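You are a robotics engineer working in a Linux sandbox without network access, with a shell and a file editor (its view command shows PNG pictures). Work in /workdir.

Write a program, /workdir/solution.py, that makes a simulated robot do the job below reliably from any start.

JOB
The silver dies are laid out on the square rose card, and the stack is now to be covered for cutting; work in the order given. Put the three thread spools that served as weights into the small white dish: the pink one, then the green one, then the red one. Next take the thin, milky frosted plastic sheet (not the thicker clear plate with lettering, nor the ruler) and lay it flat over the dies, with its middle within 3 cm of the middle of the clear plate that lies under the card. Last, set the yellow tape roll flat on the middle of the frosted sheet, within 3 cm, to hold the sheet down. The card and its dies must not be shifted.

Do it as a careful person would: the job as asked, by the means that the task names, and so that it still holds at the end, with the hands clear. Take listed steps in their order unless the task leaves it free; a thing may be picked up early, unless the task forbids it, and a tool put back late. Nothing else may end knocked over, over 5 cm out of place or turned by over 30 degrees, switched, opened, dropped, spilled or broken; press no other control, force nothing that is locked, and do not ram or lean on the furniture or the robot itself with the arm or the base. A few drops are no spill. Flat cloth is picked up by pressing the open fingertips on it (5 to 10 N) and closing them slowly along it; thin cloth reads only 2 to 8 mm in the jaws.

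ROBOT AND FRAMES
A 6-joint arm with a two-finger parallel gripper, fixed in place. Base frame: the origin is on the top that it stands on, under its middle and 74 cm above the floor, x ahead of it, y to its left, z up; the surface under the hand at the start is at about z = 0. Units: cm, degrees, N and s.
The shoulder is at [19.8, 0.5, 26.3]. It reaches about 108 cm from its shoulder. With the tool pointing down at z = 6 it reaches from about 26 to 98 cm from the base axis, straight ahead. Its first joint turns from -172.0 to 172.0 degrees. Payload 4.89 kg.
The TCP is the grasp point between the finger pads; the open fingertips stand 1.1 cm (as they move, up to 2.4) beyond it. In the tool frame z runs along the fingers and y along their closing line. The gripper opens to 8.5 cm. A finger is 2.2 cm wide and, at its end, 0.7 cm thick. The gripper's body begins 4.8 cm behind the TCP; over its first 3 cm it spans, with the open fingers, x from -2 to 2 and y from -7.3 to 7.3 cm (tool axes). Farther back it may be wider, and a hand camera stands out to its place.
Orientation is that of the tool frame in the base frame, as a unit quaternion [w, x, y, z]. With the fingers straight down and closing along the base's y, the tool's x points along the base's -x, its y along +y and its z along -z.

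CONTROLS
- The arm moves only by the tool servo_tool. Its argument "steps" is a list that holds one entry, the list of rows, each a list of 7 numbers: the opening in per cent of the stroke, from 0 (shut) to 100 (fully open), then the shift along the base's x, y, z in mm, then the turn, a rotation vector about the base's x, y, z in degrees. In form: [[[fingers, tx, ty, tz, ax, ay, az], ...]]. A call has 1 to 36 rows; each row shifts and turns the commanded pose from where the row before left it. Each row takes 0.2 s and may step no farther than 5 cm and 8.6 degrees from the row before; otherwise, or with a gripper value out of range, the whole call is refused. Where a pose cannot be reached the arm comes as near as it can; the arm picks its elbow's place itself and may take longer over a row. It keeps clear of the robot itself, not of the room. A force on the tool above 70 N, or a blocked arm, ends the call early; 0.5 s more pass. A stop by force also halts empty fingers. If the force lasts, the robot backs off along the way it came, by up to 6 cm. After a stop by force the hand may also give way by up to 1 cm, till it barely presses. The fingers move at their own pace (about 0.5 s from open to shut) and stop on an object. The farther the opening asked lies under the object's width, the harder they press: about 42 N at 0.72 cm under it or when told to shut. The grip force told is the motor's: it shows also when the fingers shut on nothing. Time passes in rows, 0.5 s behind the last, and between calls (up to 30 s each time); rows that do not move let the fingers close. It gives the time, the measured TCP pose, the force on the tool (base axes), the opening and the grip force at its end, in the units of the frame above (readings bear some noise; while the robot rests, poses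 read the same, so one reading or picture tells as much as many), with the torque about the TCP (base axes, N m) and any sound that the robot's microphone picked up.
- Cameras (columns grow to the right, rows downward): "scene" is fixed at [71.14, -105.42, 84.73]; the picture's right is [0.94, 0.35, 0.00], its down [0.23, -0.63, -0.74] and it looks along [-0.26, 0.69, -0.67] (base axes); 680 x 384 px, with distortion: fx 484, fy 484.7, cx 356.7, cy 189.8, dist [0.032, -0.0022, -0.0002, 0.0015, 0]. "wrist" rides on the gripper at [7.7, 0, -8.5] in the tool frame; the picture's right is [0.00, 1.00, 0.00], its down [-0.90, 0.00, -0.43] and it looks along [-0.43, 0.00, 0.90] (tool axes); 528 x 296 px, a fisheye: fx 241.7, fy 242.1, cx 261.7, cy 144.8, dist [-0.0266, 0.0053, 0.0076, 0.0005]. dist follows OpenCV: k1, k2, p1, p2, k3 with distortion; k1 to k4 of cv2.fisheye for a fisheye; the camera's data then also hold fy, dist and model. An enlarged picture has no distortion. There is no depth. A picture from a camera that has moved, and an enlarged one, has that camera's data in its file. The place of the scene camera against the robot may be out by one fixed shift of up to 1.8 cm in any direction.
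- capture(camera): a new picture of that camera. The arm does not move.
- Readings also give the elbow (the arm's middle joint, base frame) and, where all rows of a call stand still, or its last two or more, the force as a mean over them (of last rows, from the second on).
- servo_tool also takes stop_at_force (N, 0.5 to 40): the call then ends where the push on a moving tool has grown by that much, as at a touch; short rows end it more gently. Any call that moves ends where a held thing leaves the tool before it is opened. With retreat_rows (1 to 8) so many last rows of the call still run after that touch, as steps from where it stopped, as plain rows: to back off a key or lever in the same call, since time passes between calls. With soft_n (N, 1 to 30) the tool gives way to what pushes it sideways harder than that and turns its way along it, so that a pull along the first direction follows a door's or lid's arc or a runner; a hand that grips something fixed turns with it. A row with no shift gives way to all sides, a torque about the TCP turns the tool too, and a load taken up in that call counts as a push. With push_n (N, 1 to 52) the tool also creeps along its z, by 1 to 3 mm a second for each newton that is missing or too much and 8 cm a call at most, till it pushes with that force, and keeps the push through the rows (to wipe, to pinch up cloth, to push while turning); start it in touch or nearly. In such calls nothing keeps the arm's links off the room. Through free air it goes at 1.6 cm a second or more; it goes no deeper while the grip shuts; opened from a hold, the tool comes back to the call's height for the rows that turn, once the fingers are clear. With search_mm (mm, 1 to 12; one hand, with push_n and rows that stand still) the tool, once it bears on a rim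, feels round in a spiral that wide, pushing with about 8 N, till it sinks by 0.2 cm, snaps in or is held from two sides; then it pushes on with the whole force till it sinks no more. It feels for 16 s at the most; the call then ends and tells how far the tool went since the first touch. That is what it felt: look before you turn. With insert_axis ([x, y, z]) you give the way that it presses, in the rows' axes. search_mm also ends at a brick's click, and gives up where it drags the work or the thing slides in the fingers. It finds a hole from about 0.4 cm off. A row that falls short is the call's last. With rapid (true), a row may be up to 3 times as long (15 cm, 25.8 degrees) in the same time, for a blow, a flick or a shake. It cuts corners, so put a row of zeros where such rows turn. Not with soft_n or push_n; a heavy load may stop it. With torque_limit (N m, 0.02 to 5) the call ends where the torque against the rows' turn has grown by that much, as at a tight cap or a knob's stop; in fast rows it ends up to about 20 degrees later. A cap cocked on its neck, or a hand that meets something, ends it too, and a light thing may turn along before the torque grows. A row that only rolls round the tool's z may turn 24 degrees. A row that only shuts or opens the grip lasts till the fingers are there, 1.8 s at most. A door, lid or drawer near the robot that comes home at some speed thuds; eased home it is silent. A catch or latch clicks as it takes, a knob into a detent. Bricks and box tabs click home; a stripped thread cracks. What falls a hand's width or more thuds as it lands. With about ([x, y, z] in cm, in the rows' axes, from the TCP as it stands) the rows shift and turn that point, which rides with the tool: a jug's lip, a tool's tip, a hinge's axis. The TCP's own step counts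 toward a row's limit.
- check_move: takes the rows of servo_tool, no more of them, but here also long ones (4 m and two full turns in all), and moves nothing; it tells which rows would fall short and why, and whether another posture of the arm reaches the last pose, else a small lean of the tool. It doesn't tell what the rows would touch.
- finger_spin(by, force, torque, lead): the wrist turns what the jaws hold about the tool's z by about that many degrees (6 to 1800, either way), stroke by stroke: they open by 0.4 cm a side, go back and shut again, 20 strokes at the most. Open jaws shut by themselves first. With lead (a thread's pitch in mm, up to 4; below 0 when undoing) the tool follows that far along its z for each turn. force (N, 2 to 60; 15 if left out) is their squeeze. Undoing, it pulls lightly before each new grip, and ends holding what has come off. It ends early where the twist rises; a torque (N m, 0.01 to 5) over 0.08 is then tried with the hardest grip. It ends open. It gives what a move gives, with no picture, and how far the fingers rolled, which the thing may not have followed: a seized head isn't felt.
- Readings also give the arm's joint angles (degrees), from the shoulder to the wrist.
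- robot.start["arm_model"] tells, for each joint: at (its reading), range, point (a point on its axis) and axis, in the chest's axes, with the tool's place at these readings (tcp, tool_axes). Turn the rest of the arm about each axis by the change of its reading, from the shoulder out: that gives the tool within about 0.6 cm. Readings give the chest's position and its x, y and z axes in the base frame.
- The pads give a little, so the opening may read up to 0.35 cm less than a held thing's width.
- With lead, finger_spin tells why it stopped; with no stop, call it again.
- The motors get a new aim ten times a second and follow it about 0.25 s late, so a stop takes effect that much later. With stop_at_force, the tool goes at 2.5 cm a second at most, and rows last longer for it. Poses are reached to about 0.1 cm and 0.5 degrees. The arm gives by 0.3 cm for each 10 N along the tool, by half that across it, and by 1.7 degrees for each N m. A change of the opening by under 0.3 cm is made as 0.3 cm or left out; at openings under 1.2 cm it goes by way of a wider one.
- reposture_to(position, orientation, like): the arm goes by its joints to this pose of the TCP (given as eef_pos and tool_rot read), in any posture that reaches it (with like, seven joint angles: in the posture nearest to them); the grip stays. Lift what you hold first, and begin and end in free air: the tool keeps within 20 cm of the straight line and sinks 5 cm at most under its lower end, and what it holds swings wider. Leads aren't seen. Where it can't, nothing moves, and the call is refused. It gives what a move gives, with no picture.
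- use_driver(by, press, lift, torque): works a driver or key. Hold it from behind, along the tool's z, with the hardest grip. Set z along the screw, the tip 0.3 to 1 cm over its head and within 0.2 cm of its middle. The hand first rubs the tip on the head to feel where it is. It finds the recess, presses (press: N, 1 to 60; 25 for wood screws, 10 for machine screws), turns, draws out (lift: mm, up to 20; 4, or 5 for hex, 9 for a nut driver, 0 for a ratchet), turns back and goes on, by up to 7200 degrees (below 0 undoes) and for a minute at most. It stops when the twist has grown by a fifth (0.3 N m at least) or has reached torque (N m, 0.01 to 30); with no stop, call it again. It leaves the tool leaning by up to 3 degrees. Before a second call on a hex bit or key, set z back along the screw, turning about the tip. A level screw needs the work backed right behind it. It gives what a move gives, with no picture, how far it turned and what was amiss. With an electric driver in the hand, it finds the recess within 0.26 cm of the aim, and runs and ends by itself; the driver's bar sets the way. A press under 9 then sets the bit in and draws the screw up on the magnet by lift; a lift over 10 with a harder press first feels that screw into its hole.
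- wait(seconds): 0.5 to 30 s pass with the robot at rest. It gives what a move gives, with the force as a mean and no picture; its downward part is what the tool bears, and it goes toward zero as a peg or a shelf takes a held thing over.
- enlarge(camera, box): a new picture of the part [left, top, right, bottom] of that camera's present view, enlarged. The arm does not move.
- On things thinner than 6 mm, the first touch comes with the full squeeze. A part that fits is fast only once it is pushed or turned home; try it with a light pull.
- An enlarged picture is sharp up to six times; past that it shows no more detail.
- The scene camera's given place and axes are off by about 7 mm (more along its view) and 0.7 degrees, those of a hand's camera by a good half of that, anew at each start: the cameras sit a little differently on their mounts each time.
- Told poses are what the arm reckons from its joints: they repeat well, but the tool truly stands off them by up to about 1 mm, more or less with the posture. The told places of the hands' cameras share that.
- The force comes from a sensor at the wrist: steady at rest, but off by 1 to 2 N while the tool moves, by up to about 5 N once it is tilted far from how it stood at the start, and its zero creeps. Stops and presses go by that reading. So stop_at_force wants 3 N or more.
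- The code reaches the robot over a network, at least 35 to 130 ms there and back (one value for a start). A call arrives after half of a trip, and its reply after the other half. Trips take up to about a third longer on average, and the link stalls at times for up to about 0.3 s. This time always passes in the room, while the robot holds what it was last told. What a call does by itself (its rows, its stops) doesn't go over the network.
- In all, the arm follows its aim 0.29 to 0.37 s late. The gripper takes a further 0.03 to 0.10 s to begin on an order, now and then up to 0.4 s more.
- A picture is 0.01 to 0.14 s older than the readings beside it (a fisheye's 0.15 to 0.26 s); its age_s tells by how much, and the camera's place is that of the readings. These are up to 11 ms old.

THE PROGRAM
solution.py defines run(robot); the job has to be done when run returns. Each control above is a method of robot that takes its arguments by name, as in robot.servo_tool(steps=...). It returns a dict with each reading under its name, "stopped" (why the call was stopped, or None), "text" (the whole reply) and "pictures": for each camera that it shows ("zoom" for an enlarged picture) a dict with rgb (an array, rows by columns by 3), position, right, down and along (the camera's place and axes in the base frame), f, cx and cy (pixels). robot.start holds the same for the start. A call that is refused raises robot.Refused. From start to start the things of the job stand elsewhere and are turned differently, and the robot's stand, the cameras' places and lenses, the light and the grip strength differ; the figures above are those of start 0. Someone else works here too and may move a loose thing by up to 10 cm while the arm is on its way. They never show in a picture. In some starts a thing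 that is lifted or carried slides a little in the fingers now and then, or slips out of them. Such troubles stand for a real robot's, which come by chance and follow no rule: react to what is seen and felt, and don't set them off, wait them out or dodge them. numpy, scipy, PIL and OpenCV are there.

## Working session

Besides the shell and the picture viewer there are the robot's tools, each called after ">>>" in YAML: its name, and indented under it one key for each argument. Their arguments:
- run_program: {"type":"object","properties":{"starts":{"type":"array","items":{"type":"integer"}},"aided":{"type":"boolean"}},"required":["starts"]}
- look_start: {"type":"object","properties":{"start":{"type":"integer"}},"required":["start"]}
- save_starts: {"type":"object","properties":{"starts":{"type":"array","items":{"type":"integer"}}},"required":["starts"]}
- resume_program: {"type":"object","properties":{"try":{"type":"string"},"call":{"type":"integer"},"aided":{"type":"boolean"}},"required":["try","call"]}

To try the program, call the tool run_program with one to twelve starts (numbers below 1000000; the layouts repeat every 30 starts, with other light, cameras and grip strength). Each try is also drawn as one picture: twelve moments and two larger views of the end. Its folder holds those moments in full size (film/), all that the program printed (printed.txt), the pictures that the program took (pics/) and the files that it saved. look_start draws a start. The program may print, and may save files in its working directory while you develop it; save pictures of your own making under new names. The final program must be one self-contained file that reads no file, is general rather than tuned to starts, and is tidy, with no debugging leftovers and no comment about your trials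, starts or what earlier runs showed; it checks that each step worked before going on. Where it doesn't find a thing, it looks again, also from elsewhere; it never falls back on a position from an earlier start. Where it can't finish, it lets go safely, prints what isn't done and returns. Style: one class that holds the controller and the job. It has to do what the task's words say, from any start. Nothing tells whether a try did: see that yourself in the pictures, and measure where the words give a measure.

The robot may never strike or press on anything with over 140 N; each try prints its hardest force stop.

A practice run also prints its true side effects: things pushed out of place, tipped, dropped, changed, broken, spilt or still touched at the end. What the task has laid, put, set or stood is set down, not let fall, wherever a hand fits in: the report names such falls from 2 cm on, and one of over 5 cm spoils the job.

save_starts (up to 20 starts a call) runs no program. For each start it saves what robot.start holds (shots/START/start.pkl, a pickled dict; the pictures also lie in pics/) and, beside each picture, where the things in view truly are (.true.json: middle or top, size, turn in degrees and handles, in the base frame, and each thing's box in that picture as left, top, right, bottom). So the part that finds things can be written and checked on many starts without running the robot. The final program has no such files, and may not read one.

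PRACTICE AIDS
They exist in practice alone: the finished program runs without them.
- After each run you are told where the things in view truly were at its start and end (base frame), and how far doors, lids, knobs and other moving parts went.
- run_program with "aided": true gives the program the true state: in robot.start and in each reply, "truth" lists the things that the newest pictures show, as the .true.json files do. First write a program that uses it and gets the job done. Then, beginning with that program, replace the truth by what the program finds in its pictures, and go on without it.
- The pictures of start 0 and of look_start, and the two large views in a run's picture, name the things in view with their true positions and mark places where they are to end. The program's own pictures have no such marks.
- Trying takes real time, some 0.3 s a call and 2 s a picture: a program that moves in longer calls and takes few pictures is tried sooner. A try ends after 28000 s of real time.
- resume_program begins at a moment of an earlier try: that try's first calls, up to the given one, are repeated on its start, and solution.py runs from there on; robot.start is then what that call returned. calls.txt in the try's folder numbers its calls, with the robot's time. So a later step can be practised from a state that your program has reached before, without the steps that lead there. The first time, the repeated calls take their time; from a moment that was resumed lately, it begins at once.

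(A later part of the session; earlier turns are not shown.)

View /workdir/runs/029_start182/film.png

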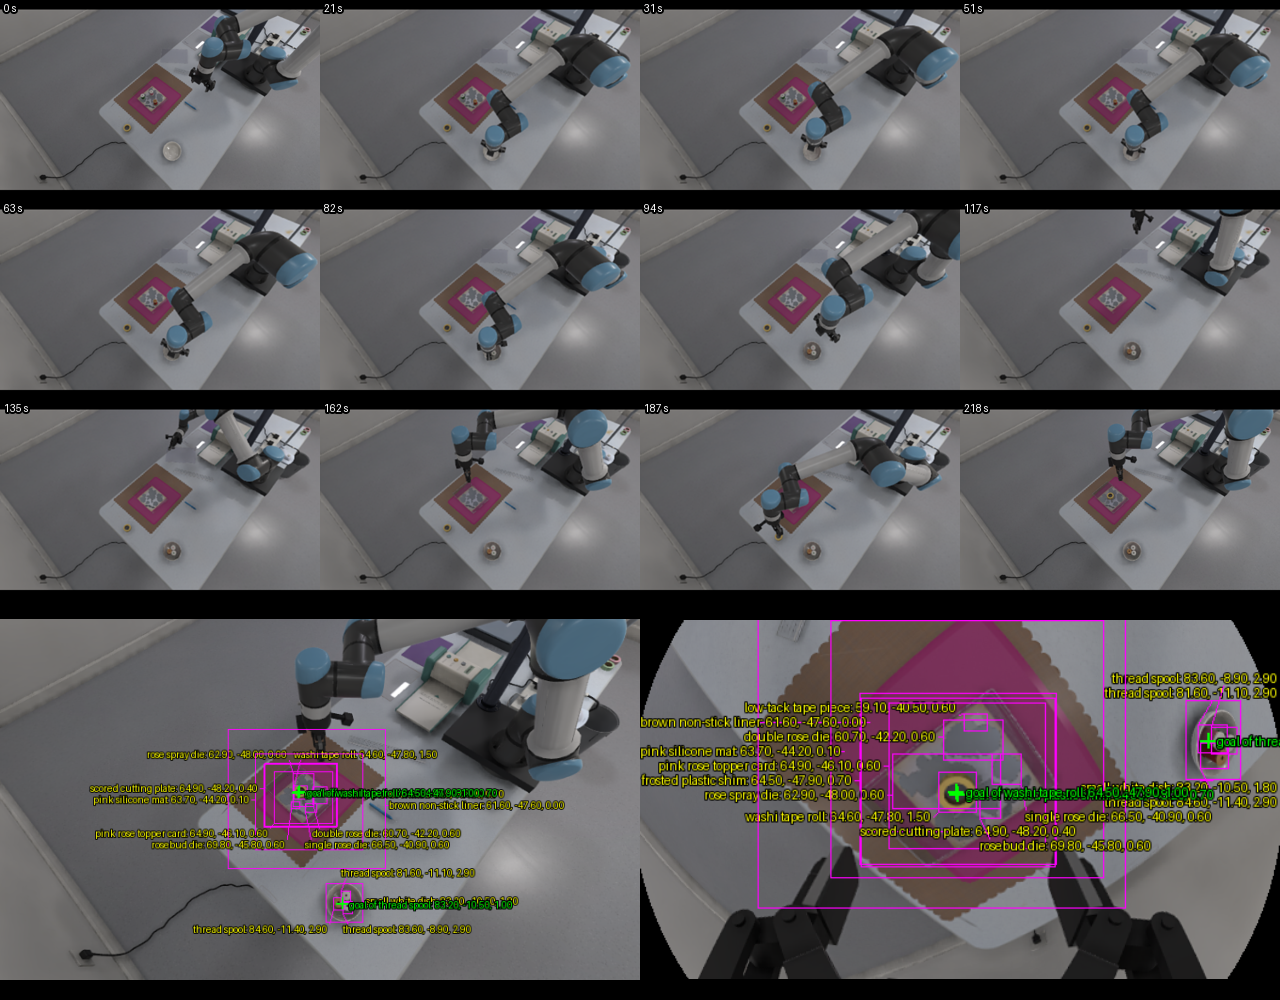

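>>> run_program:
  starts: [492,523,554,585,616,647,678,709,740,771,802,833]
  aided: false

```text
start 492: the program ran to its end; ended at 208 s after 118 calls; force stops 0; side effects: none; picture: runs/030_start492/film.png
truly, at the start (base frame, cm): thread spool middle [62.7, -48.3, 2.8], turned 0.0 degrees; small white dish middle [88.2, -14.1, 1.8], turned -4.0 degrees; thread spool middle [69.1, -50.7, 2.8], turned 0.0 degrees; thread spool middle [66.3, -41.0, 2.8], turned 0.0 degrees; frosted plastic shim middle [22.6, -61.0, 0.0], turned 38.0 degrees; stack of plate, topper and dies top [64.9, -48.2, 0.7], turned -1.0 degrees; washi tape roll middle [94.5, -34.4, 0.8], turned -178.0 degrees; clear grid ruler middle [27.6, -36.5, 0.1], turned 113.0 degrees; blue ball stylus middle [50.8, -20.6, 0.5], turned 3.0 degrees; double rose die middle [60.7, -42.2, 0.6], turned -2.0 degrees; brown non-stick liner middle [61.6, -47.6, 0.0], turned 0.0 degrees; pink silicone mat middle [63.7, -44.2, 0.1], turned 0.0 degrees; rose spray die middle [62.9, -48.0, 0.6], turned -2.0 degrees; single rose die middle [66.4, -41.0, 0.6], turned -2.0 degrees
truly, at the end (base frame, cm): thread spool middle [86.6, -14.7, 2.9], turned 61.0 degrees; small white dish middle [88.2, -14.1, 1.8], turned -4.0 degrees; thread spool middle [88.6, -12.4, 2.9], turned 59.0 degrees; thread spool middle [89.4, -15.1, 2.9], turned -3.0 degrees; frosted plastic shim middle [64.6, -48.2, 0.7], turned -2.0 degrees; stack of plate, topper and dies top [64.9, -48.2, 0.7], turned -1.0 degrees; washi tape roll middle [64.6, -48.2, 1.5], turned -178.0 degrees; low-tack tape piece middle [59.1, -40.5, 0.6], turned 0.0 degrees; double rose die middle [60.7, -42.2, 0.6], turned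 -2.0 degrees; rose spray die middle [62.9, -48.0, 0.6], turned -2.0 degrees; pink rose topper card middle [64.9, -46.1, 0.6], turned -2.0 degrees; pink silicone mat middle [63.7, -44.2, 0.1], turned 0.0 degrees; brown non-stick liner middle [61.6, -47.6, 0.0], turned 0.0 degrees; single rose die middle [66.4, -41.0, 0.6], turned -2.0 degrees; scored cutting plate middle [64.9, -48.2, 0.4], turned -1.0 degrees; rosebud die middle [69.8, -45.8, 0.6], turned -2.0 degrees
Done.

start 523: the program ran to its end; ended at 205 s after 118 calls; force stops 0; side effects: none; picture: runs/030_start523/film.png
truly, at the start (base frame, cm): thread spool middle [62.7, -48.3, 2.8], turned 0.0 degrees; small white dish middle [69.1, -4.3, 1.8], turned -125.0 degrees; thread spool middle [69.1, -50.7, 2.8], turned 0.0 degrees; thread spool middle [66.3, -41.0, 2.8], turned 0.0 degrees; frosted plastic shim middle [22.6, -61.0, 0.0], turned 38.0 degrees; stack of plate, topper and dies top [64.9, -48.2, 0.7], turned -1.0 degrees; washi tape roll middle [88.4, -37.7, 0.8], turned 91.0 degrees; blue ball stylus middle [50.8, -20.6, 0.5], turned 3.0 degrees; clear grid ruler middle [27.6, -36.5, 0.1], turned 113.0 degrees; low-tack tape piece middle [59.1, -40.5, 0.6], turned 0.0 degrees; double rose die middle [60.7, -42.2, 0.6], turned -2.0 degrees
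truly, at the end (base frame, cm): thread spool middle [67.5, -4.9, 2.9], turned 69.0 degrees; small white dish middle [69.1, -4.3, 1.8], turned -125.0 degrees; thread spool middle [69.2, -2.6, 2.9], turned 64.0 degrees; thread spool middle [70.5, -5.3, 2.9], turned -11.0 degrees; frosted plastic shim middle [65.1, -48.4, 0.7], turned -3.0 degrees; stack of plate, topper and dies top [64.9, -48.2, 0.7], turned -1.0 degrees; washi tape roll middle [65.0, -48.5, 1.5], turned 91.0 degrees; double rose die middle [60.7, -42.2, 0.6], turned -2.0 degrees; low-tack tape piece middle [59.1, -40.5, 0.6], turned 0.0 degrees; rose spray die middle [62.9, -48.0, 0.6], turned -2.0 degrees; pink rose topper card middle [64.9, -46.1, 0.6], turned -2.0 degrees; pink silicone mat middle [63.7, -44.2, 0.1], turned 0.0 degrees; brown non-stick liner middle [61.6, -47.6, 0.0], turned 0.0 degrees; single rose die middle [66.4, -41.0, 0.6], turned -2.0 degrees; scored cutting plate middle [64.9, -48.2, 0.4], turned -1.0 degrees; rosebud die middle [69.8, -45.8, 0.6], turned -2.0 degrees
Done.

start 554: the program ran to its end; ended at 229 s after 129 calls; force stops 0; side effects: none; picture: runs/030_start554/film.png
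truly, at the start (base frame, cm): thread spool middle [57.7, -48.3, 2.8], turned 0.0 degrees; small white dish middle [72.7, -1.0, 1.8], turned -121.0 degrees; thread spool middle [64.1, -50.7, 2.8], turned 0.0 degrees; thread spool middle [61.3, -41.0, 2.8], turned 0.0 degrees; frosted plastic shim middle [17.6, -61.0, 0.0], turned 38.0 degrees; stack of plate, topper and dies top [59.9, -48.2, 0.7], turned -1.0 degrees; washi tape roll middle [85.3, -35.0, 0.8], turned 144.0 degrees; low-tack tape piece middle [54.1, -40.5, 0.6], turned 0.0 degrees; blue ball stylus middle [45.8, -20.6, 0.5], turned 3.0 degrees; double rose die middle [55.7, -42.2, 0.6], turned -2.0 degrees; single rose die middle [61.4, -41.0, 0.6], turned -2.0 degrees; pink silicone mat middle [58.7, -44.2, 0.1], turned 0.0 degrees; pink rose topper card middle [59.9, -46.1, 0.6], turned -2.0 degrees; rose spray die middle [57.9, -48.0, 0.6], turned -2.0 degrees; brown non-stick liner middle [56.6, -47.6, 0.0], turned 0.0 degrees; leaf trio die middle [65.7, -42.4, 0.6], turned 0.0 degrees
truly, at the end (base frame, cm): thread spool middle [71.2, -1.6, 2.9], turned 71.0 degrees; small white dish middle [72.7, -1.0, 1.8], turned -121.0 degrees; thread spool middle [72.9, 0.7, 2.9], turned 65.0 degrees; thread spool middle [74.1, -2.0, 2.9], turned 6.0 degrees; frosted plastic shim middle [60.3, -48.2, 0.7], turned -2.0 degrees; stack of plate, topper and dies top [59.9, -48.2, 0.7], turned -1.0 degrees; washi tape roll middle [60.5, -48.2, 1.5], turned 144.0 degrees; double rose die middle [55.7, -42.2, 0.6], turned -2.0 degrees; low-tack tape piece middle [54.1, -40.5, 0.6], turned 0.0 degrees; rose spray die middle [57.9, -48.0, 0.6], turned -2.0 degrees; pink rose topper card middle [59.9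, -46.1, 0.6], turned -2.0 degrees; pink silicone mat middle [58.7, -44.2, 0.1], turned 0.0 degrees; single rose die middle [61.5, -40.9, 0.6], turned -2.0 degrees; brown non-stick liner middle [56.6, -47.6, 0.0], turned 0.0 degrees; scored cutting plate middle [59.9, -48.2, 0.4], turned -1.0 degrees; rosebud die middle [64.8, -45.8, 0.6], turned -2.0 degrees
truly, parts that move: cutter power button slides from 0 (shut) to 2 (open) mm: -0 at the start, -0 to -0 on the way, -0 at the end; cutter pause button slides from 0 (shut) to 2 (open) mm: -0 at the start, -0 to -0 on the way, -0 at the end
Done.

start 585: the program ran to its end; ended at 377 s after 220 calls; force stops 0; side effects: none; picture: runs/030_start585/film.png
truly, at the start (base frame, cm): thread spool middle [67.7, -48.3, 2.8], turned 0.0 degrees; small white dish middle [92.6, -20.5, 1.8], turned 99.0 degrees; thread spool middle [74.1, -50.7, 2.8], turned 0.0 degrees; thread spool middle [71.3, -41.0, 2.8], turned 0.0 degrees; frosted plastic shim middle [27.6, -61.0, 0.0], turned 38.0 degrees; stack of plate, topper and dies top [69.9, -48.2, 0.7], turned -1.0 degrees; washi tape roll middle [93.3, -41.6, 0.8], turned 156.0 degrees; cutter power button middle [-14.4, -42.3, 11.9], slid to -0.0 (shut 0.0, open 0.2); cutter pause button middle [-14.4, -38.8, 11.9], slid to -0.0 (shut 0.0, open 0.2); cutter reverse button middle [-14.4, -35.2, 11.9], slid to -0.0 (shut 0.0, open 0.2); smooth top plate middle [-0.5, -58.5, 0.2], turned 89.0 degrees; die cutting machine middle [-13.0, -36.5, 6.1], turned 0.0 degrees; clear grid ruler middle [32.6, -36.5, 0.1], turned 113.0 degrees
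truly, at the end (base frame, cm): thread spool middle [90.9, -20.8, 2.9], turned 54.0 degrees; small white dish middle [92.6, -20.5, 1.8], turned 99.0 degrees; thread spool middle [93.2, -18.9, 2.9], turned 65.0 degrees; thread spool middle [93.8, -21.8, 2.9], turned -18.0 degrees; frosted plastic shim middle [71.0, -48.5, 0.7], turned -5.0 degrees; stack of plate, topper and dies top [69.9, -48.2, 0.7], turned -1.0 degrees; washi tape roll middle [71.1, -48.6, 1.5], turned 156.0 degrees; double rose die middle [65.7, -42.2, 0.6], turned -2.0 degrees; low-tack tape piece middle [64.1, -40.5, 0.6], turned 0.0 degrees; rose spray die middle [67.9, -48.0, 0.6], turned -2.0 degrees; pink rose topper card middle [69.9, -46.1, 0.6], turned -2.0 degrees; pink silicone mat middle [68.7, -44.2, 0.1], turned 0.0 degrees; brown non-stick liner middle [66.6, -47.6, 0.0], turned 0.0 degrees; single rose die middle [71.4, -41.0, 0.6], turned -2.0 degrees; scored cutting plate middle [69.9, -48.2, 0.4], turned -1.0 degrees; rosebud die middle [74.8, -45.8, 0.6], turned -2.0 degrees
truly, parts that move: cutter power button slides from 0 (shut) to 2 (open) mm: -0 at the start, -0 to -0 on the way, -0 at the end; cutter pause button slides from 0 (shut) to 2 (open) mm: -0 at the start, -0 to -0 on the way, -0 at the end; cutter reverse button slides from 0 (shut) to 2 (open) mm: -0 at the start, -0 to -0 on the way, -0 at the end
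Done.

start 616: the program ran to its end; ended at 202 s after 117 calls; force stops 0; side effects: none; picture: runs/030_start616/film.png
truly, at the start (base frame, cm): thread spool middle [62.7, -48.3, 2.8], turned 0.0 degrees; small white dish middle [82.4, -9.2, 1.8], turned 133.0 degrees; thread spool middle [69.1, -50.7, 2.8], turned 0.0 degrees; thread spool middle [66.3, -41.0, 2.8], turned 0.0 degrees; frosted plastic shim middle [22.6, -61.0, 0.0], turned 38.0 degrees; stack of plate, topper and dies top [64.9, -48.2, 0.7], turned -1.0 degrees; washi tape roll middle [94.1, -54.5, 0.8], turned -126.0 degrees; blue ball stylus middle [50.8, -20.6, 0.5], turned 3.0 degrees
truly, at the end (base frame, cm): thread spool middle [80.8, -9.7, 2.9], turned 65.0 degrees; small white dish middle [82.4, -9.2, 1.8], turned 133.0 degrees; thread spool middle [82.7, -7.5, 2.9], turned 62.0 degrees; thread spool middle [83.7, -10.3, 2.9], turned -6.0 degrees; frosted plastic shim middle [65.6, -48.9, 0.7], turned -6.0 degrees; stack of plate, topper and dies top [64.9, -48.2, 0.7], turned -1.0 degrees; washi tape roll middle [65.6, -49.0, 1.5], turned -126.0 degrees; double rose die middle [60.7, -42.2, 0.6], turned -2.0 degrees; low-tack tape piece middle [59.1, -40.5, 0.6], turned 0.0 degrees; rose spray die middle [62.9, -48.1, 0.6], turned -2.0 degrees; pink rose topper card middle [64.9, -46.1, 0.6], turned -2.0 degrees; pink silicone mat middle [63.7, -44.2, 0.1], turned 0.0 degrees; brown non-stick liner middle [61.6, -47.6, 0.0], turned 0.0 degrees; single rose die middle [66.5, -40.9, 0.6], turned -2.0 degrees; scored cutting plate middle [64.9, -48.2, 0.4], turned -1.0 degrees; rosebud die middle [69.8, -45.8, 0.6], turned -2.0 degrees
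Done.

start 647: the program ran to its end; ended at 196 s after 120 calls; force stops 0; side effects: none; picture: runs/030_start647/film.png
truly, at the start (base frame, cm): thread spool middle [57.7, -48.3, 2.8], turned 0.0 degrees; small white dish middle [75.5, 2.0, 1.8], turned -111.0 degrees; thread spool middle [64.1, -50.7, 2.8], turned 0.0 degrees; thread spool middle [61.3, -41.0, 2.8], turned 0.0 degrees; frosted plastic shim middle [17.6, -61.0, 0.0], turned 38.0 degrees; stack of plate, topper and dies top [59.9, -48.2, 0.7], turned -1.0 degrees; washi tape roll middle [86.1, -36.2, 0.8], turned 127.0 degrees; clear grid ruler middle [22.6, -36.5, 0.1], turned 113.0 degrees; brown non-stick liner middle [56.6, -47.6, 0.0], turned 0.0 degrees; rose spray die middle [57.9, -48.0, 0.6], turned -2.0 degrees; double rose die middle [55.7, -42.2, 0.6], turned -2.0 degrees; scored cutting plate middle [59.9, -48.2, 0.4], turned -1.0 degrees; pink silicone mat middle [58.7, -44.2, 0.1], turned 0.0 degrees; pink rose topper card middle [59.9, -46.1, 0.6], turned -2.0 degrees; rose and bud die middle [63.8, -50.6, 0.6], turned -2.0 degrees; single rose die middle [61.4, -41.0, 0.6], turned -2.0 degrees
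truly, at the end (base frame, cm): thread spool middle [74.1, 1.3, 2.9], turned 75.0 degrees; small white dish middle [75.5, 2.0, 1.8], turned -111.0 degrees; thread spool middle [75.8, 3.7, 2.9], turned 70.0 degrees; thread spool middle [76.8, 1.1, 2.9], turned -2.0 degrees; frosted plastic shim middle [61.3, -48.4, 0.7], turned -4.0 degrees; stack of plate, topper and dies top [59.9, -48.2, 0.7], turned -1.0 degrees; washi tape roll middle [61.3, -48.5, 1.5], turned 128.0 degrees; double rose die middle [55.7, -42.2, 0.6], turned -2.0 degrees; low-tack tape piece middle [54.1, -40.5, 0.6], turned 0.0 degrees; rose spray die middle [57.9, -48.0, 0.6], turned -2.0 degrees; pink rose topper card middle [59.9, -46.1, 0.6], turned -2.0 degrees; pink silicone mat middle [58.7, -44.2, 0.1], turned 0.0 degrees; single rose die middle [61.4, -41.0, 0.6], turned -2.0 degrees; brown non-stick liner middle [56.6, -47.6, 0.0], turned 0.0 degrees; scored cutting plate middle [59.9, -48.2, 0.4], turned -1.0 degrees; rosebud die middle [64.8, -45.8, 0.6], turned -2.0 degrees
Done.

start 678: the program ran to its end; ended at 298 s after 166 calls; force stops 0; side effects: none; picture: runs/030_start678/film.png
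truly, at the start (base frame, cm): thread spool middle [62.7, -48.3, 2.8], turned 0.0 degrees; small white dish middle [70.8, -2.1, 1.8], turned -63.0 degrees; thread spool middle [69.1, -50.7, 2.8], turned 0.0 degrees; thread spool middle [66.3, -41.0, 2.8], turned 0.0 degrees; frosted plastic shim middle [22.6, -61.0, 0.0], turned 38.0 degrees; stack of plate, topper and dies top [64.9, -48.2, 0.7], turned -1.0 degrees; washi tape roll middle [93.1, -39.0, 0.8], turned 136.0 degrees; double rose die middle [60.7, -42.2, 0.6], turned -2.0 degrees; blue ball stylus middle [50.8, -20.6, 0.5], turned 3.0 degrees; pink silicone mat middle [63.7, -44.2, 0.1], turned 0.0 degrees; brown non-stick liner middle [61.6, -47.6, 0.0], turned 0.0 degrees; single rose die middle [66.4, -41.0, 0.6], turned -2.0 degrees; rose spray die middle [62.9, -48.0, 0.6], turned -2.0 degrees; pink rose topper card middle [64.9, -46.1, 0.6], turned -2.0 degrees; scored cutting plate middle [64.9, -48.2, 0.4], turned -1.0 degrees; clear grid ruler middle [27.6, -36.5, 0.1], turned 113.0 degrees
truly, at the end (base frame, cm): thread spool middle [69.2, -2.7, 2.9], turned 70.0 degrees; small white dish middle [70.8, -2.1, 1.8], turned -63.0 degrees; thread spool middle [71.3, -0.4, 2.9], turned 62.0 degrees; thread spool middle [72.1, -3.2, 2.9], turned -9.0 degrees; frosted plastic shim middle [65.8, -48.4, 0.7], turned -5.0 degrees; stack of plate, topper and dies top [64.9, -48.2, 0.7], turned -1.0 degrees; washi tape roll middle [65.8, -48.4, 1.5], turned 135.0 degrees; double rose die middle [60.7, -42.2, 0.6], turned -2.0 degrees; low-tack tape piece middle [59.1, -40.5, 0.6], turned 0.0 degrees; rose spray die middle [62.9, -48.1, 0.6], turned -2.0 degrees; pink rose topper card middle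 [64.9, -46.1, 0.6], turned -2.0 degrees; pink silicone mat middle [63.7, -44.2, 0.1], turned 0.0 degrees; single rose die middle [66.4, -41.1, 0.6], turned -2.0 degrees; brown non-stick liner middle [61.6, -47.6, 0.0], turned 0.0 degrees; scored cutting plate middle [64.9, -48.2, 0.4], turned -1.0 degrees; rosebud die middle [69.8, -45.8, 0.6], turned -2.0 degrees
Done.

start 709: the program ran to its end; ended at 199 s after 118 calls; force stops 0; side effects: none; picture: runs/030_start709/film.png
truly, at the start (base frame, cm): thread spool middle [62.7, -48.3, 2.8], turned 0.0 degrees; small white dish middle [69.1, -14.4, 1.8], turned 149.0 degrees; thread spool middle [69.1, -50.7, 2.8], turned 0.0 degrees; thread spool middle [66.3, -41.0, 2.8], turned 0.0 degrees; frosted plastic shim middle [22.6, -61.0, 0.0], turned 38.0 degrees; stack of plate, topper and dies top [64.9, -48.2, 0.7], turned -1.0 degrees; washi tape roll middle [92.0, -55.4, 0.8], turned -140.0 degrees; blue ball stylus middle [50.8, -20.6, 0.5], turned 3.0 degrees
truly, at the end (base frame, cm): thread spool middle [67.5, -15.0, 2.9], turned 58.0 degrees; small white dish middle [69.1, -14.4, 1.8], turned 149.0 degrees; thread spool middle [69.5, -12.8, 2.9], turned 56.0 degrees; thread spool middle [70.3, -15.5, 2.9], turned -3.0 degrees; frosted plastic shim middle [65.7, -48.5, 0.7], turned -5.0 degrees; stack of plate, topper and dies top [64.9, -48.2, 0.7], turned -1.0 degrees; washi tape roll middle [65.8, -48.8, 1.5], turned -137.0 degrees; double rose die middle [60.7, -42.2, 0.6], turned -2.0 degrees; low-tack tape piece middle [59.1, -40.5, 0.6], turned 0.0 degrees; rose spray die middle [62.8, -48.1, 0.6], turned -2.0 degrees; pink rose topper card middle [64.9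, -46.1, 0.6], turned -2.0 degrees; pink silicone mat middle [63.7, -44.2, 0.1], turned 0.0 degrees; brown non-stick liner middle [61.6, -47.6, 0.0], turned 0.0 degrees; single rose die middle [66.4, -41.0, 0.6], turned -2.0 degrees; scored cutting plate middle [64.9, -48.2, 0.4], turned -1.0 degrees; rosebud die middle [69.8, -45.8, 0.6], turned -2.0 degrees
Done.

start 740: the program ran to its end; ended at 199 s after 116 calls; force stops 0; side effects: none; picture: runs/030_start740/film.png
truly, at the start (base frame, cm): thread spool middle [62.7, -48.3, 2.8], turned 0.0 degrees; small white dish middle [71.1, -3.0, 1.8], turned 59.0 degrees; thread spool middle [69.1, -50.7, 2.8], turned 0.0 degrees; thread spool middle [66.3, -41.0, 2.8], turned 0.0 degrees; frosted plastic shim middle [22.6, -61.0, 0.0], turned 38.0 degrees; stack of plate, topper and dies top [64.9, -48.2, 0.7], turned -1.0 degrees; washi tape roll middle [89.2, -43.9, 0.8], turned -124.0 degrees; clear grid ruler middle [27.6, -36.5, 0.1], turned 113.0 degrees; smooth top plate middle [-5.5, -58.5, 0.2], turned 89.0 degrees
truly, at the end (base frame, cm): thread spool middle [69.5, -3.7, 2.9], turned 68.0 degrees; small white dish middle [71.1, -3.0, 1.8], turned 59.0 degrees; thread spool middle [71.3, -1.3, 2.9], turned 63.0 degrees; thread spool middle [72.4, -3.9, 2.9], turned -9.0 degrees; frosted plastic shim middle [64.9, -48.1, 0.7], turned -1.0 degrees; stack of plate, topper and dies top [64.9, -48.2, 0.7], turned -1.0 degrees; washi tape roll middle [65.0, -48.1, 1.5], turned -125.0 degrees; low-tack tape piece middle [59.1, -40.5, 0.6], turned 0.0 degrees; double rose die middle [60.7, -42.2, 0.6], turned -2.0 degrees; rose spray die middle [62.9, -48.0, 0.6], turned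 -2.0 degrees; pink rose topper card middle [64.9, -46.1, 0.6], turned -2.0 degrees; pink silicone mat middle [63.7, -44.2, 0.1], turned 0.0 degrees; brown non-stick liner middle [61.6, -47.6, 0.0], turned 0.0 degrees; single rose die middle [66.5, -40.9, 0.6], turned -2.0 degrees; scored cutting plate middle [64.9, -48.2, 0.4], turned -1.0 degrees; rosebud die middle [69.8, -45.8, 0.6], turned -2.0 degrees
Done.

start 771: the program ran to its end; ended at 200 s after 117 calls; force stops 0; side effects: none; picture: runs/030_start771/film.png
truly, at the start (base frame, cm): thread spool middle [57.7, -48.3, 2.8], turned 0.0 degrees; small white dish middle [88.4, -23.3, 1.8], turned -77.0 degrees; thread spool middle [64.1, -50.7, 2.8], turned 0.0 degrees; thread spool middle [61.3, -41.0, 2.8], turned 0.0 degrees; frosted plastic shim middle [17.6, -61.0, 0.0], turned 38.0 degrees; stack of plate, topper and dies top [59.9, -48.2, 0.7], turned -1.0 degrees; washi tape roll middle [84.3, -49.4, 0.8], turned 167.0 degrees; blue ball stylus middle [45.8, -20.6, 0.5], turned 3.0 degrees; low-tack tape piece middle [54.1, -40.5, 0.6], turned 0.0 degrees; single rose die middle [61.4, -41.0, 0.6], turned -2.0 degrees; double rose die middle [55.7, -42.2, 0.6], turned -2.0 degrees; leaf trio die middle [65.7, -42.4, 0.6], turned 0.0 degrees; pink silicone mat middle [58.7, -44.2, 0.1], turned 0.0 degrees; pink rose topper card middle [59.9, -46.1, 0.6], turned -2.0 degrees; rosebud die middle [64.8, -45.8, 0.6], turned -2.0 degrees; brown non-stick liner middle [56.6, -47.6, 0.0], turned 0.0 degrees
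truly, at the end (base frame, cm): thread spool middle [86.7, -23.6, 2.9], turned 58.0 degrees; small white dish middle [88.4, -23.3, 1.8], turned -77.0 degrees; thread spool middle [89.1, -21.7, 2.9], turned 53.0 degrees; thread spool middle [89.6, -24.5, 2.9], turned -13.0 degrees; frosted plastic shim middle [60.3, -48.3, 0.7], turned -2.0 degrees; stack of plate, topper and dies top [59.9, -48.2, 0.7], turned -1.0 degrees; washi tape roll middle [60.3, -48.4, 1.5], turned 167.0 degrees; double rose die middle [55.7, -42.2, 0.6], turned -2.0 degrees; low-tack tape piece middle [54.1, -40.5, 0.6], turned 0.0 degrees; rose spray die middle [57.9, -48.1, 0.6], turned -2.0 degrees; pink rose topper card middle [59.9, -46.1, 0.6], turned -2.0 degrees; pink silicone mat middle [58.7, -44.2, 0.1], turned 0.0 degrees; single rose die middle [61.4, -40.9, 0.6], turned -2.0 degrees; brown non-stick liner middle [56.6, -47.6, 0.0], turned 0.0 degrees; scored cutting plate middle [59.9, -48.2, 0.4], turned -1.0 degrees; rosebud die middle [64.8, -45.8, 0.6], turned -2.0 degrees
Done.

start 802: the program ran to its end; ended at 201 s after 118 calls; force stops 0; side effects: none; picture: runs/030_start802/film.png
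truly, at the start (base frame, cm): thread spool middle [62.7, -48.3, 2.8], turned 0.0 degrees; small white dish middle [64.8, -14.6, 1.8], turned 176.0 degrees; thread spool middle [69.1, -50.7, 2.8], turned 0.0 degrees; thread spool middle [66.3, -41.0, 2.8], turned 0.0 degrees; frosted plastic shim middle [22.6, -61.0, 0.0], turned 38.0 degrees; stack of plate, topper and dies top [64.9, -48.2, 0.7], turned -1.0 degrees; washi tape roll middle [92.0, -41.5, 0.8], turned -79.0 degrees; smooth top plate middle [-5.5, -58.5, 0.2], turned 89.0 degrees; clear grid ruler middle [27.6, -36.5, 0.1], turned 113.0 degrees
truly, at the end (base frame, cm): thread spool middle [63.1, -15.1, 2.9], turned 56.0 degrees; small white dish middle [64.8, -14.6, 1.8], turned 176.0 degrees; thread spool middle [65.2, -12.9, 2.9], turned 54.0 degrees; thread spool middle [65.9, -15.8, 2.9], turned -9.0 degrees; frosted plastic shim middle [65.7, -48.7, 0.7], turned -6.0 degrees; stack of plate, topper and dies top [64.9, -48.2, 0.7], turned -1.0 degrees; washi tape roll middle [65.6, -48.9, 1.5], turned -80.0 degrees; double rose die middle [60.7, -42.2, 0.6], turned -2.0 degrees; low-tack tape piece middle [59.1, -40.5, 0.6], turned 0.0 degrees; rose spray die middle [62.9, -48.0, 0.6], turned -2.0 degrees; pink rose topper card middle [64.9, -46.1, 0.6], turned -2.0 degrees; pink silicone mat middle [63.7, -44.2, 0.1], turned 0.0 degrees; brown non-stick liner middle [61.6, -47.6, 0.0], turned 0.0 degrees; single rose die middle [66.4, -41.1, 0.6], turned -2.0 degrees; scored cutting plate middle [64.9, -48.2, 0.4], turned -1.0 degrees; rosebud die middle [69.8, -45.8, 0.6], turned -2.0 degrees
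Done.

start 833: the program ran to its end; ended at 226 s after 130 calls; force stops 0; side effects: none; picture: runs/030_start833/film.png
truly, at the start (base frame, cm): thread spool middle [62.7, -48.3, 2.8], turned 0.0 degrees; small white dish middle [77.2, 1.3, 1.8], turned 76.0 degrees; thread spool middle [69.1, -50.7, 2.8], turned 0.0 degrees; thread spool middle [66.3, -41.0, 2.8], turned 0.0 degrees; frosted plastic shim middle [22.6, -61.0, 0.0], turned 38.0 degrees; stack of plate, topper and dies top [64.9, -48.2, 0.7], turned -1.0 degrees; washi tape roll middle [93.2, -52.3, 0.8], turned -84.0 degrees; blue ball stylus middle [50.8, -20.6, 0.5], turned 3.0 degrees; low-tack tape piece middle [59.1, -40.5, 0.6], turned 0.0 degrees; double rose die middle [60.7, -42.2, 0.6], turned -2.0 degrees; single rose die middle [66.4, -41.0, 0.6], turned -2.0 degrees; pink silicone mat middle [63.7, -44.2, 0.1], turned 0.0 degrees; leaf trio die middle [70.7, -42.4, 0.6], turned 0.0 degrees; pink rose topper card middle [64.9, -46.1, 0.6], turned -2.0 degrees; brown non-stick liner middle [61.6, -47.6, 0.0], turned 0.0 degrees; rose spray die middle [62.9, -48.0, 0.6], turned -2.0 degrees
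truly, at the end (base frame, cm): thread spool middle [75.8, 0.5, 2.9], turned 75.0 degrees; small white dish middle [77.2, 1.3, 1.8], turned 76.0 degrees; thread spool middle [77.3, 3.0, 2.9], turned 70.0 degrees; thread spool middle [78.7, 0.5, 2.9], turned 5.0 degrees; frosted plastic shim middle [66.1, -48.5, 0.7], turned -5.0 degrees; stack of plate, topper and dies top [64.9, -48.2, 0.7], turned -1.0 degrees; washi tape roll middle [66.1, -48.4, 1.5], turned -96.0 degrees; double rose die middle [60.7, -42.2, 0.6], turned -2.0 degrees; low-tack tape piece middle [59.1, -40.5, 0.6], turned 0.0 degrees; rose spray die middle [62.9, -48.1, 0.6], turned -2.0 degrees; pink rose topper card middle [64.9, -46.1, 0.6], turned -2.0 degrees; pink silicone mat middle [63.7, -44.2, 0.1], turned 0.0 degrees; single rose die middle [66.5, -40.9, 0.6], turned -2.0 degrees; brown non-stick liner middle [61.6, -47.6, 0.0], turned 0.0 degrees; scored cutting plate middle [64.9, -48.2, 0.4], turned -1.0 degrees; rosebud die middle [69.8, -45.8, 0.6], turned -2.0 degrees
Done.
```

```bash
cd /workdir/runs && ls 030_start585 030_start585/pics | head -100 | tr '\n' ' '; echo; for s in 030_start492 030_start585 030_start678 030_start554 030_start833 030_start647 029_start182 029_start213 029_start430 029_start461; do echo "== $s"; awk '{c=substr($4,1,1); if($4=="enlarge")c="["$1"]"; printf "%s",c}END{print ""}' $s/calls.txt; done
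```

```text
030_start585: calls.txt film film.png pics printed.txt solution.py  030_start585/pics: 000_scene.json 000_scene.png 000_wrist.json 000_wrist.png 001_zoom.json 001_zoom.png 004_zoom.json 004_zoom.png 007_zoom.json 007_zoom.png 009_zoom.json 009_zoom.png 012_zoom.json 012_zoom.png 014_zoom.json 014_zoom.png 017_zoom.json 017_zoom.png 019_zoom.json 019_zoom.png 022_zoom.json 022_zoom.png 024_zoom.json 024_zoom.png 027_zoom.json 027_zoom.png 029_zoom.json 029_zoom.png 032_zoom.json 032_zoom.png 036_zoom.json 036_zoom.png 038_zoom.json 038_zoom.png 041_zoom.json 041_zoom.png 045_zoom.json 045_zoom.png 047_zoom.json 047_zoom.png 050_zoom.json 050_zoom.png 054_zoom.json 054_zoom.png 056_zoom.json 056_zoom.png 059_zoom.json 059_zoom.png 064_zoom.json 064_zoom.png 069_zoom.json 069_zoom.png 071_zoom.json 071_zoom.png 074_zoom.json 074_zoom.png 076_zoom.json 076_zoom.png 079_zoom.json 079_zoom.png 081_zoom.json 081_zoom.png 083_zoom.json 083_zoom.png 086_zoom.json 086_zoom.png 088_zoom.json 088_zoom.png 090_zoom.json 090_zoom.png 093_zoom.json 093_zoom.png 095_zoom.json 095_zoom.png 097_zoom.json 097_zoom.png 100_zoom.json 100_zoom.png 102_zoom.json 102_zoom.png 104_zoom.json 104_zoom.png 107_zoom.json 107_zoom.png 109_zoom.json 109_zoom.png 111_zoom.json 111_zoom.png 114_zoom.json 114_zoom.png 116_zoom.json 
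== 030_start492
[1]r[3][4]r[6]r[8]s[10]ss[13]sss[17]ss[20]sssssr[27]r[29]s[31]ss[34]sss[38]ss[41]sssssr[48]r[50]s[52]ss[55]ssss[60]ss[63]sssssr[70][71]rr[74]r[76]srsssssrssssssssr[94][95]r[97]r[99]s[101]s[103]sss[107]sssssr[114]r[116]r[118]
== 030_start585
[1]rr[4]r[6]r[8]r[10]r[12]r[14]r[16]r[18]r[20]r[22]r[24]r[26]rr[29]r[31]r[33]rr[36]r[38]r[40]rr[43]r[45]r[47]rrr[51]rrr[55]r[57]r[59]r[61]r[63]r[65]r[67]r[69]r[71]r[73]r[75]r[77]r[79]r[81]r[83]r[85]r[87]r[89]r[91]r[93]r[95]r[97]r[99]r[101]r[103][104]r[106]r[108]s[110]ss[113]ssss[118]ss[121]sssssr[128]r[130]s[132]ss[135]ssss[140]ss[143]sssssr[150]r[152]s[154]ss[157]ssss[162]ss[165]sssssr[172][173]r[175]rr[178]srsssssrssssssssr[196][197]r[199]r[201]s[203]s[205]sss[209]sssssr[216]r[218]r[220]
== 030_start678
[1]r[3][4]r[6]r[8]s[10]ss[13]ssss[18]ss[21]ssssssr[29]r[31]s[33]ss[36]ssss[41]ss[44]sssssr[51]r[53]s[55]ss[58]ssss[63]ss[66]sssssr[73][74]r[76]r[78]r[80]r[82]r[84]r[86]r[88]r[90]r[92]r[94]r[96]r[98]r[100]r[102]r[104]r[106]r[108]rr[111]r[113]r[115]r[117]rr[120]r[122]r[124]srsssssrssssssssr[142][143]r[145]r[147]s[149]s[151]sss[155]sssssr[162]r[164]r[166]
== 030_start554
[1]r[3][4]r[6]r[8]s[10]ss[13]ssss[18]ss[21]sssssr[28]r[30]s[32]ss[35]ssss[40]ss[43]sssssr[50]r[52]s[54]ss[57]ssss[62]ss[65]sssssr[72][73]rr[76]r[78]r[80]r[82]r[84]rr[87]srsssssrssssssssr[105][106]r[108]r[110]s[112]s[114]sss[118]sssssr[125]r[127]r[129]
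== 030_start833
[1]r[3]r[5][6]r[8]r[10]s[12]ss[15]ssss[20]ss[23]sssssr[30]r[32]s[34]ss[37]sss[41]ss[44]sssssr[51]r[53]s[55]ss[58]ssss[63]ss[66]sssssr[73][74]r[76]r[78]srsssssrssssssssr[96][97]r[99]r[101]s[103]s[105]ssr[109]r[111]s[113]s[115]sss[119]sssssr[126]r[128]r[130]
== 030_start647
[1]r[3][4]r[6]r[8]s[10]ss[13]ssss[18]ss[21]sssssr[28]r[30]s[32]ss[35]ssss[40]ss[43]sssssr[50]r[52]s[54]ss[57]ssss[62]ss[65]sssssr[72][73]rr[76]r[78]srsssssrssssssssr[96][97]r[99]r[101]s[103]s[105]sss[109]sssssr[116]r[118]r[120]
== 029_start182
[1]r[3][4]r[6]r[8]s[10]ss[13]ssss[18]ss[21]sssssr[28]r[30]s[32]ss[35]ssss[40]ss[43]sssssr[50]r[52]s[54]ss[57]ssss[62]ss[65]sssssr[72][73]r[75]r[77]rr[80]r[82]srsssssrssssssssr[100][101]r[103]r[105]s[107]ssr[111]r[113]r[115]s[117]s[119]sss[123]sssssr[130]r[132]r[134]
== 029_start213
[1]r[3][4]r[6]r[8]s[10]ss[13]sss[17]ss[20]sssssr[27]r[29]s[31]ss[34]ssss[39]ss[42]sssssr[49]r[51]s[53]ss[56]ssss[61]ss[64]sssssr[71][72]r[74]r[76]r[78]r[80]rr[83]srsssssrssssssssr[101][102]r[104]r[106]s[108]s[110]sss[114]sssssr[121]r[123]r[125]
== 029_start430
[1]r[3][4]r[6]r[8]s[10]ss[13]ssss[18]ss[21]sssssr[28]r[30]s[32]ss[35]ssss[40]ss[43]sssssr[50]r[52]s[54]ss[57]ssss[62]ss[65]sssssr[72][73]r[75]r[77]r[79]r[81]r[83]rr[86]srsssssrssssssssr[104][105]r[107]r[109]s[111]s[113]sss[117]sssssr[124]r[126]r[128]
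== 029_start461
[1]r[3][4]r[6]r[8]s[10]ss[13]ssss[18]ss[21]sssssr[28]r[30]s[32]ss[35]ssss[40]ss[43]sssssr[50]r[52]s[54]ss[57]ssss[62]ss[65]sssssr[72][73]r[75]r[77]r[79]rr[82]srsssssrssssssssr[100][101]r[103]r[105]s[107]s[109]sss[113]sssssr[120]r[122]r[124]
```

View /workdir/runs/030_start585/film.png

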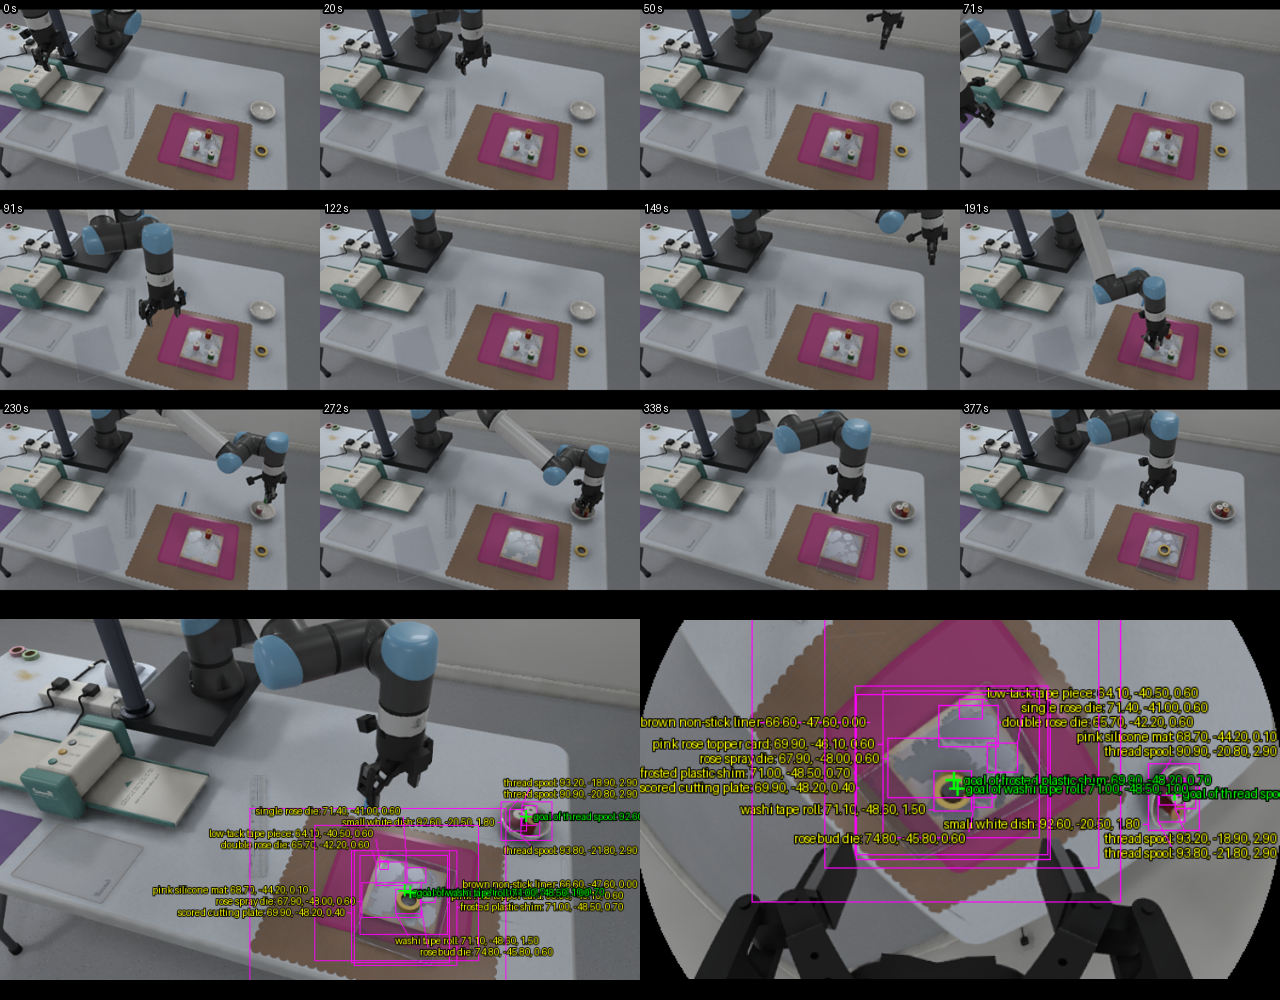

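```bash
cd /workdir/runs/030_start585 && cat pics/004_zoom.json; echo; ls pics | grep png | tr '\n' ' '; cat /workdir/dev/off.py; cat /workdir/dev/mont.py
```

```text
{"position": [60.36, -40.15, 35.4], "right": [0.5891, 0.8081, -0.0012], "down": [0.7313, -0.5324, 0.4262], "along": [0.3439, -0.252, -0.9046], "f": 431.4, "cx": 262.9, "cy": 334.3, "age_s": 0.231}
000_scene.png 000_wrist.png 001_zoom.png 004_zoom.png 007_zoom.png 009_zoom.png 012_zoom.png 014_zoom.png 017_zoom.png 019_zoom.png 022_zoom.png 024_zoom.png 027_zoom.png 029_zoom.png 032_zoom.png 036_zoom.png 038_zoom.png 041_zoom.png 045_zoom.png 047_zoom.png 050_zoom.png 054_zoom.png 056_zoom.png 059_zoom.png 064_zoom.png 069_zoom.png 071_zoom.png 074_zoom.png 076_zoom.png 079_zoom.png 081_zoom.png 083_zoom.png 086_zoom.png 088_zoom.png 090_zoom.png 093_zoom.png 095_zoom.png 097_zoom.png 100_zoom.png 102_zoom.png 104_zoom.png 107_zoom.png 109_zoom.png 111_zoom.png 114_zoom.png 116_zoom.png 118_zoom.png 121_zoom.png 123_zoom.png 125_zoom.png 126_zoom.png 128_zoom.png 131_zoom.png 133_zoom.png 136_zoom.png 142_zoom.png 146_zoom.png 153_zoom.png 156_zoom.png 158_zoom.png 161_zoom.png 167_zoom.png 170_zoom.png 178_zoom.png 180_zoom.png 182_zoom.png 185_zoom.png 191_zoom.png 194_zoom.png 202_zoom.png 203_zoom.png 205_zoom.png 209_zoom.png 230_zoom.png 231_zoom.png 233_zoom.png 235_zoom.png 237_zoom.png 239_zoom.png 244_zoom.png 251_zoom.png 253_zoom.png 256_zoom.png import pickle,glob,numpy as np,cv2
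from types import SimpleNamespace
import main as M
np.set_printoptions(precision=3,suppress=True,linewidth=200)
def view(f,off=None):
    p=pickle.load(open(f if f.endswith('.pkl') else f+'.pkl','rb')); rgb=p['rgb'].astype(np.float32); w=rgb.min(2); white=np.median(rgb[w>=np.percentile(w,80)],0)
    v=SimpleNamespace(rgb=rgb*(white.mean()/white),origin=np.array(p['position'],float),axes=np.array([p['right'],p['down'],p['along']],float),focal=p['f'],centre=np.array([p['cx'],p['cy']]),p=p)
    off=p.get('off') if off is None else off
    if off is not None and p.get('cam','wrist')=='wrist': v.origin=p['tcp']+off@v.axes
    return v
def tr(v,name,k=0):
    t=[t for t in v.p['truth'] if name in t['name']]; return t[k] if len(t)>k else None
OLD=sorted(glob.glob('/workdir/runs/01[123]_start*'))
import pickle,cv2,numpy as np,sys,glob,os
def L(n):
    if n.endswith('.png'): return cv2.imread(n)
    return np.ascontiguousarray(pickle.load(open(n if n.endswith('.pkl') else n+'.pkl','rb'))['rgb'][...,::-1])
def mont(names,out,cols=3,scale=1):
    ims=[L(n) if isinstance(n,str) else n for n in names]
    for i,n in zip(ims,names):
        if isinstance(n,str): cv2.putText(i,'/'.join(n.split('/')[-3:])[-40:],(3,14),0,.45,(0,255,255))
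    H=max(i.shape[0] for i in ims); W=max(i.shape[1] for i in ims)
    ims=[np.pad(i,((0,H-i.shape[0]),(0,W-i.shape[1]),(0,0))) for i in ims]
    while len(ims)%cols: ims.append(ims[0]*0)
    m=np.vstack([np.hstack(ims[r:r+cols]) for r in range(0,len(ims),cols)])
    if scale!=1: m=cv2.resize(m,None,fx=scale,fy=scale,interpolation=cv2.INTER_AREA)
    cv2.imwrite(out,m)
if __name__=='__main__':
    mont(sys.argv[3:],'/workdir/pics/a.png',int(sys.argv[1]),float(sys.argv[2]))
```

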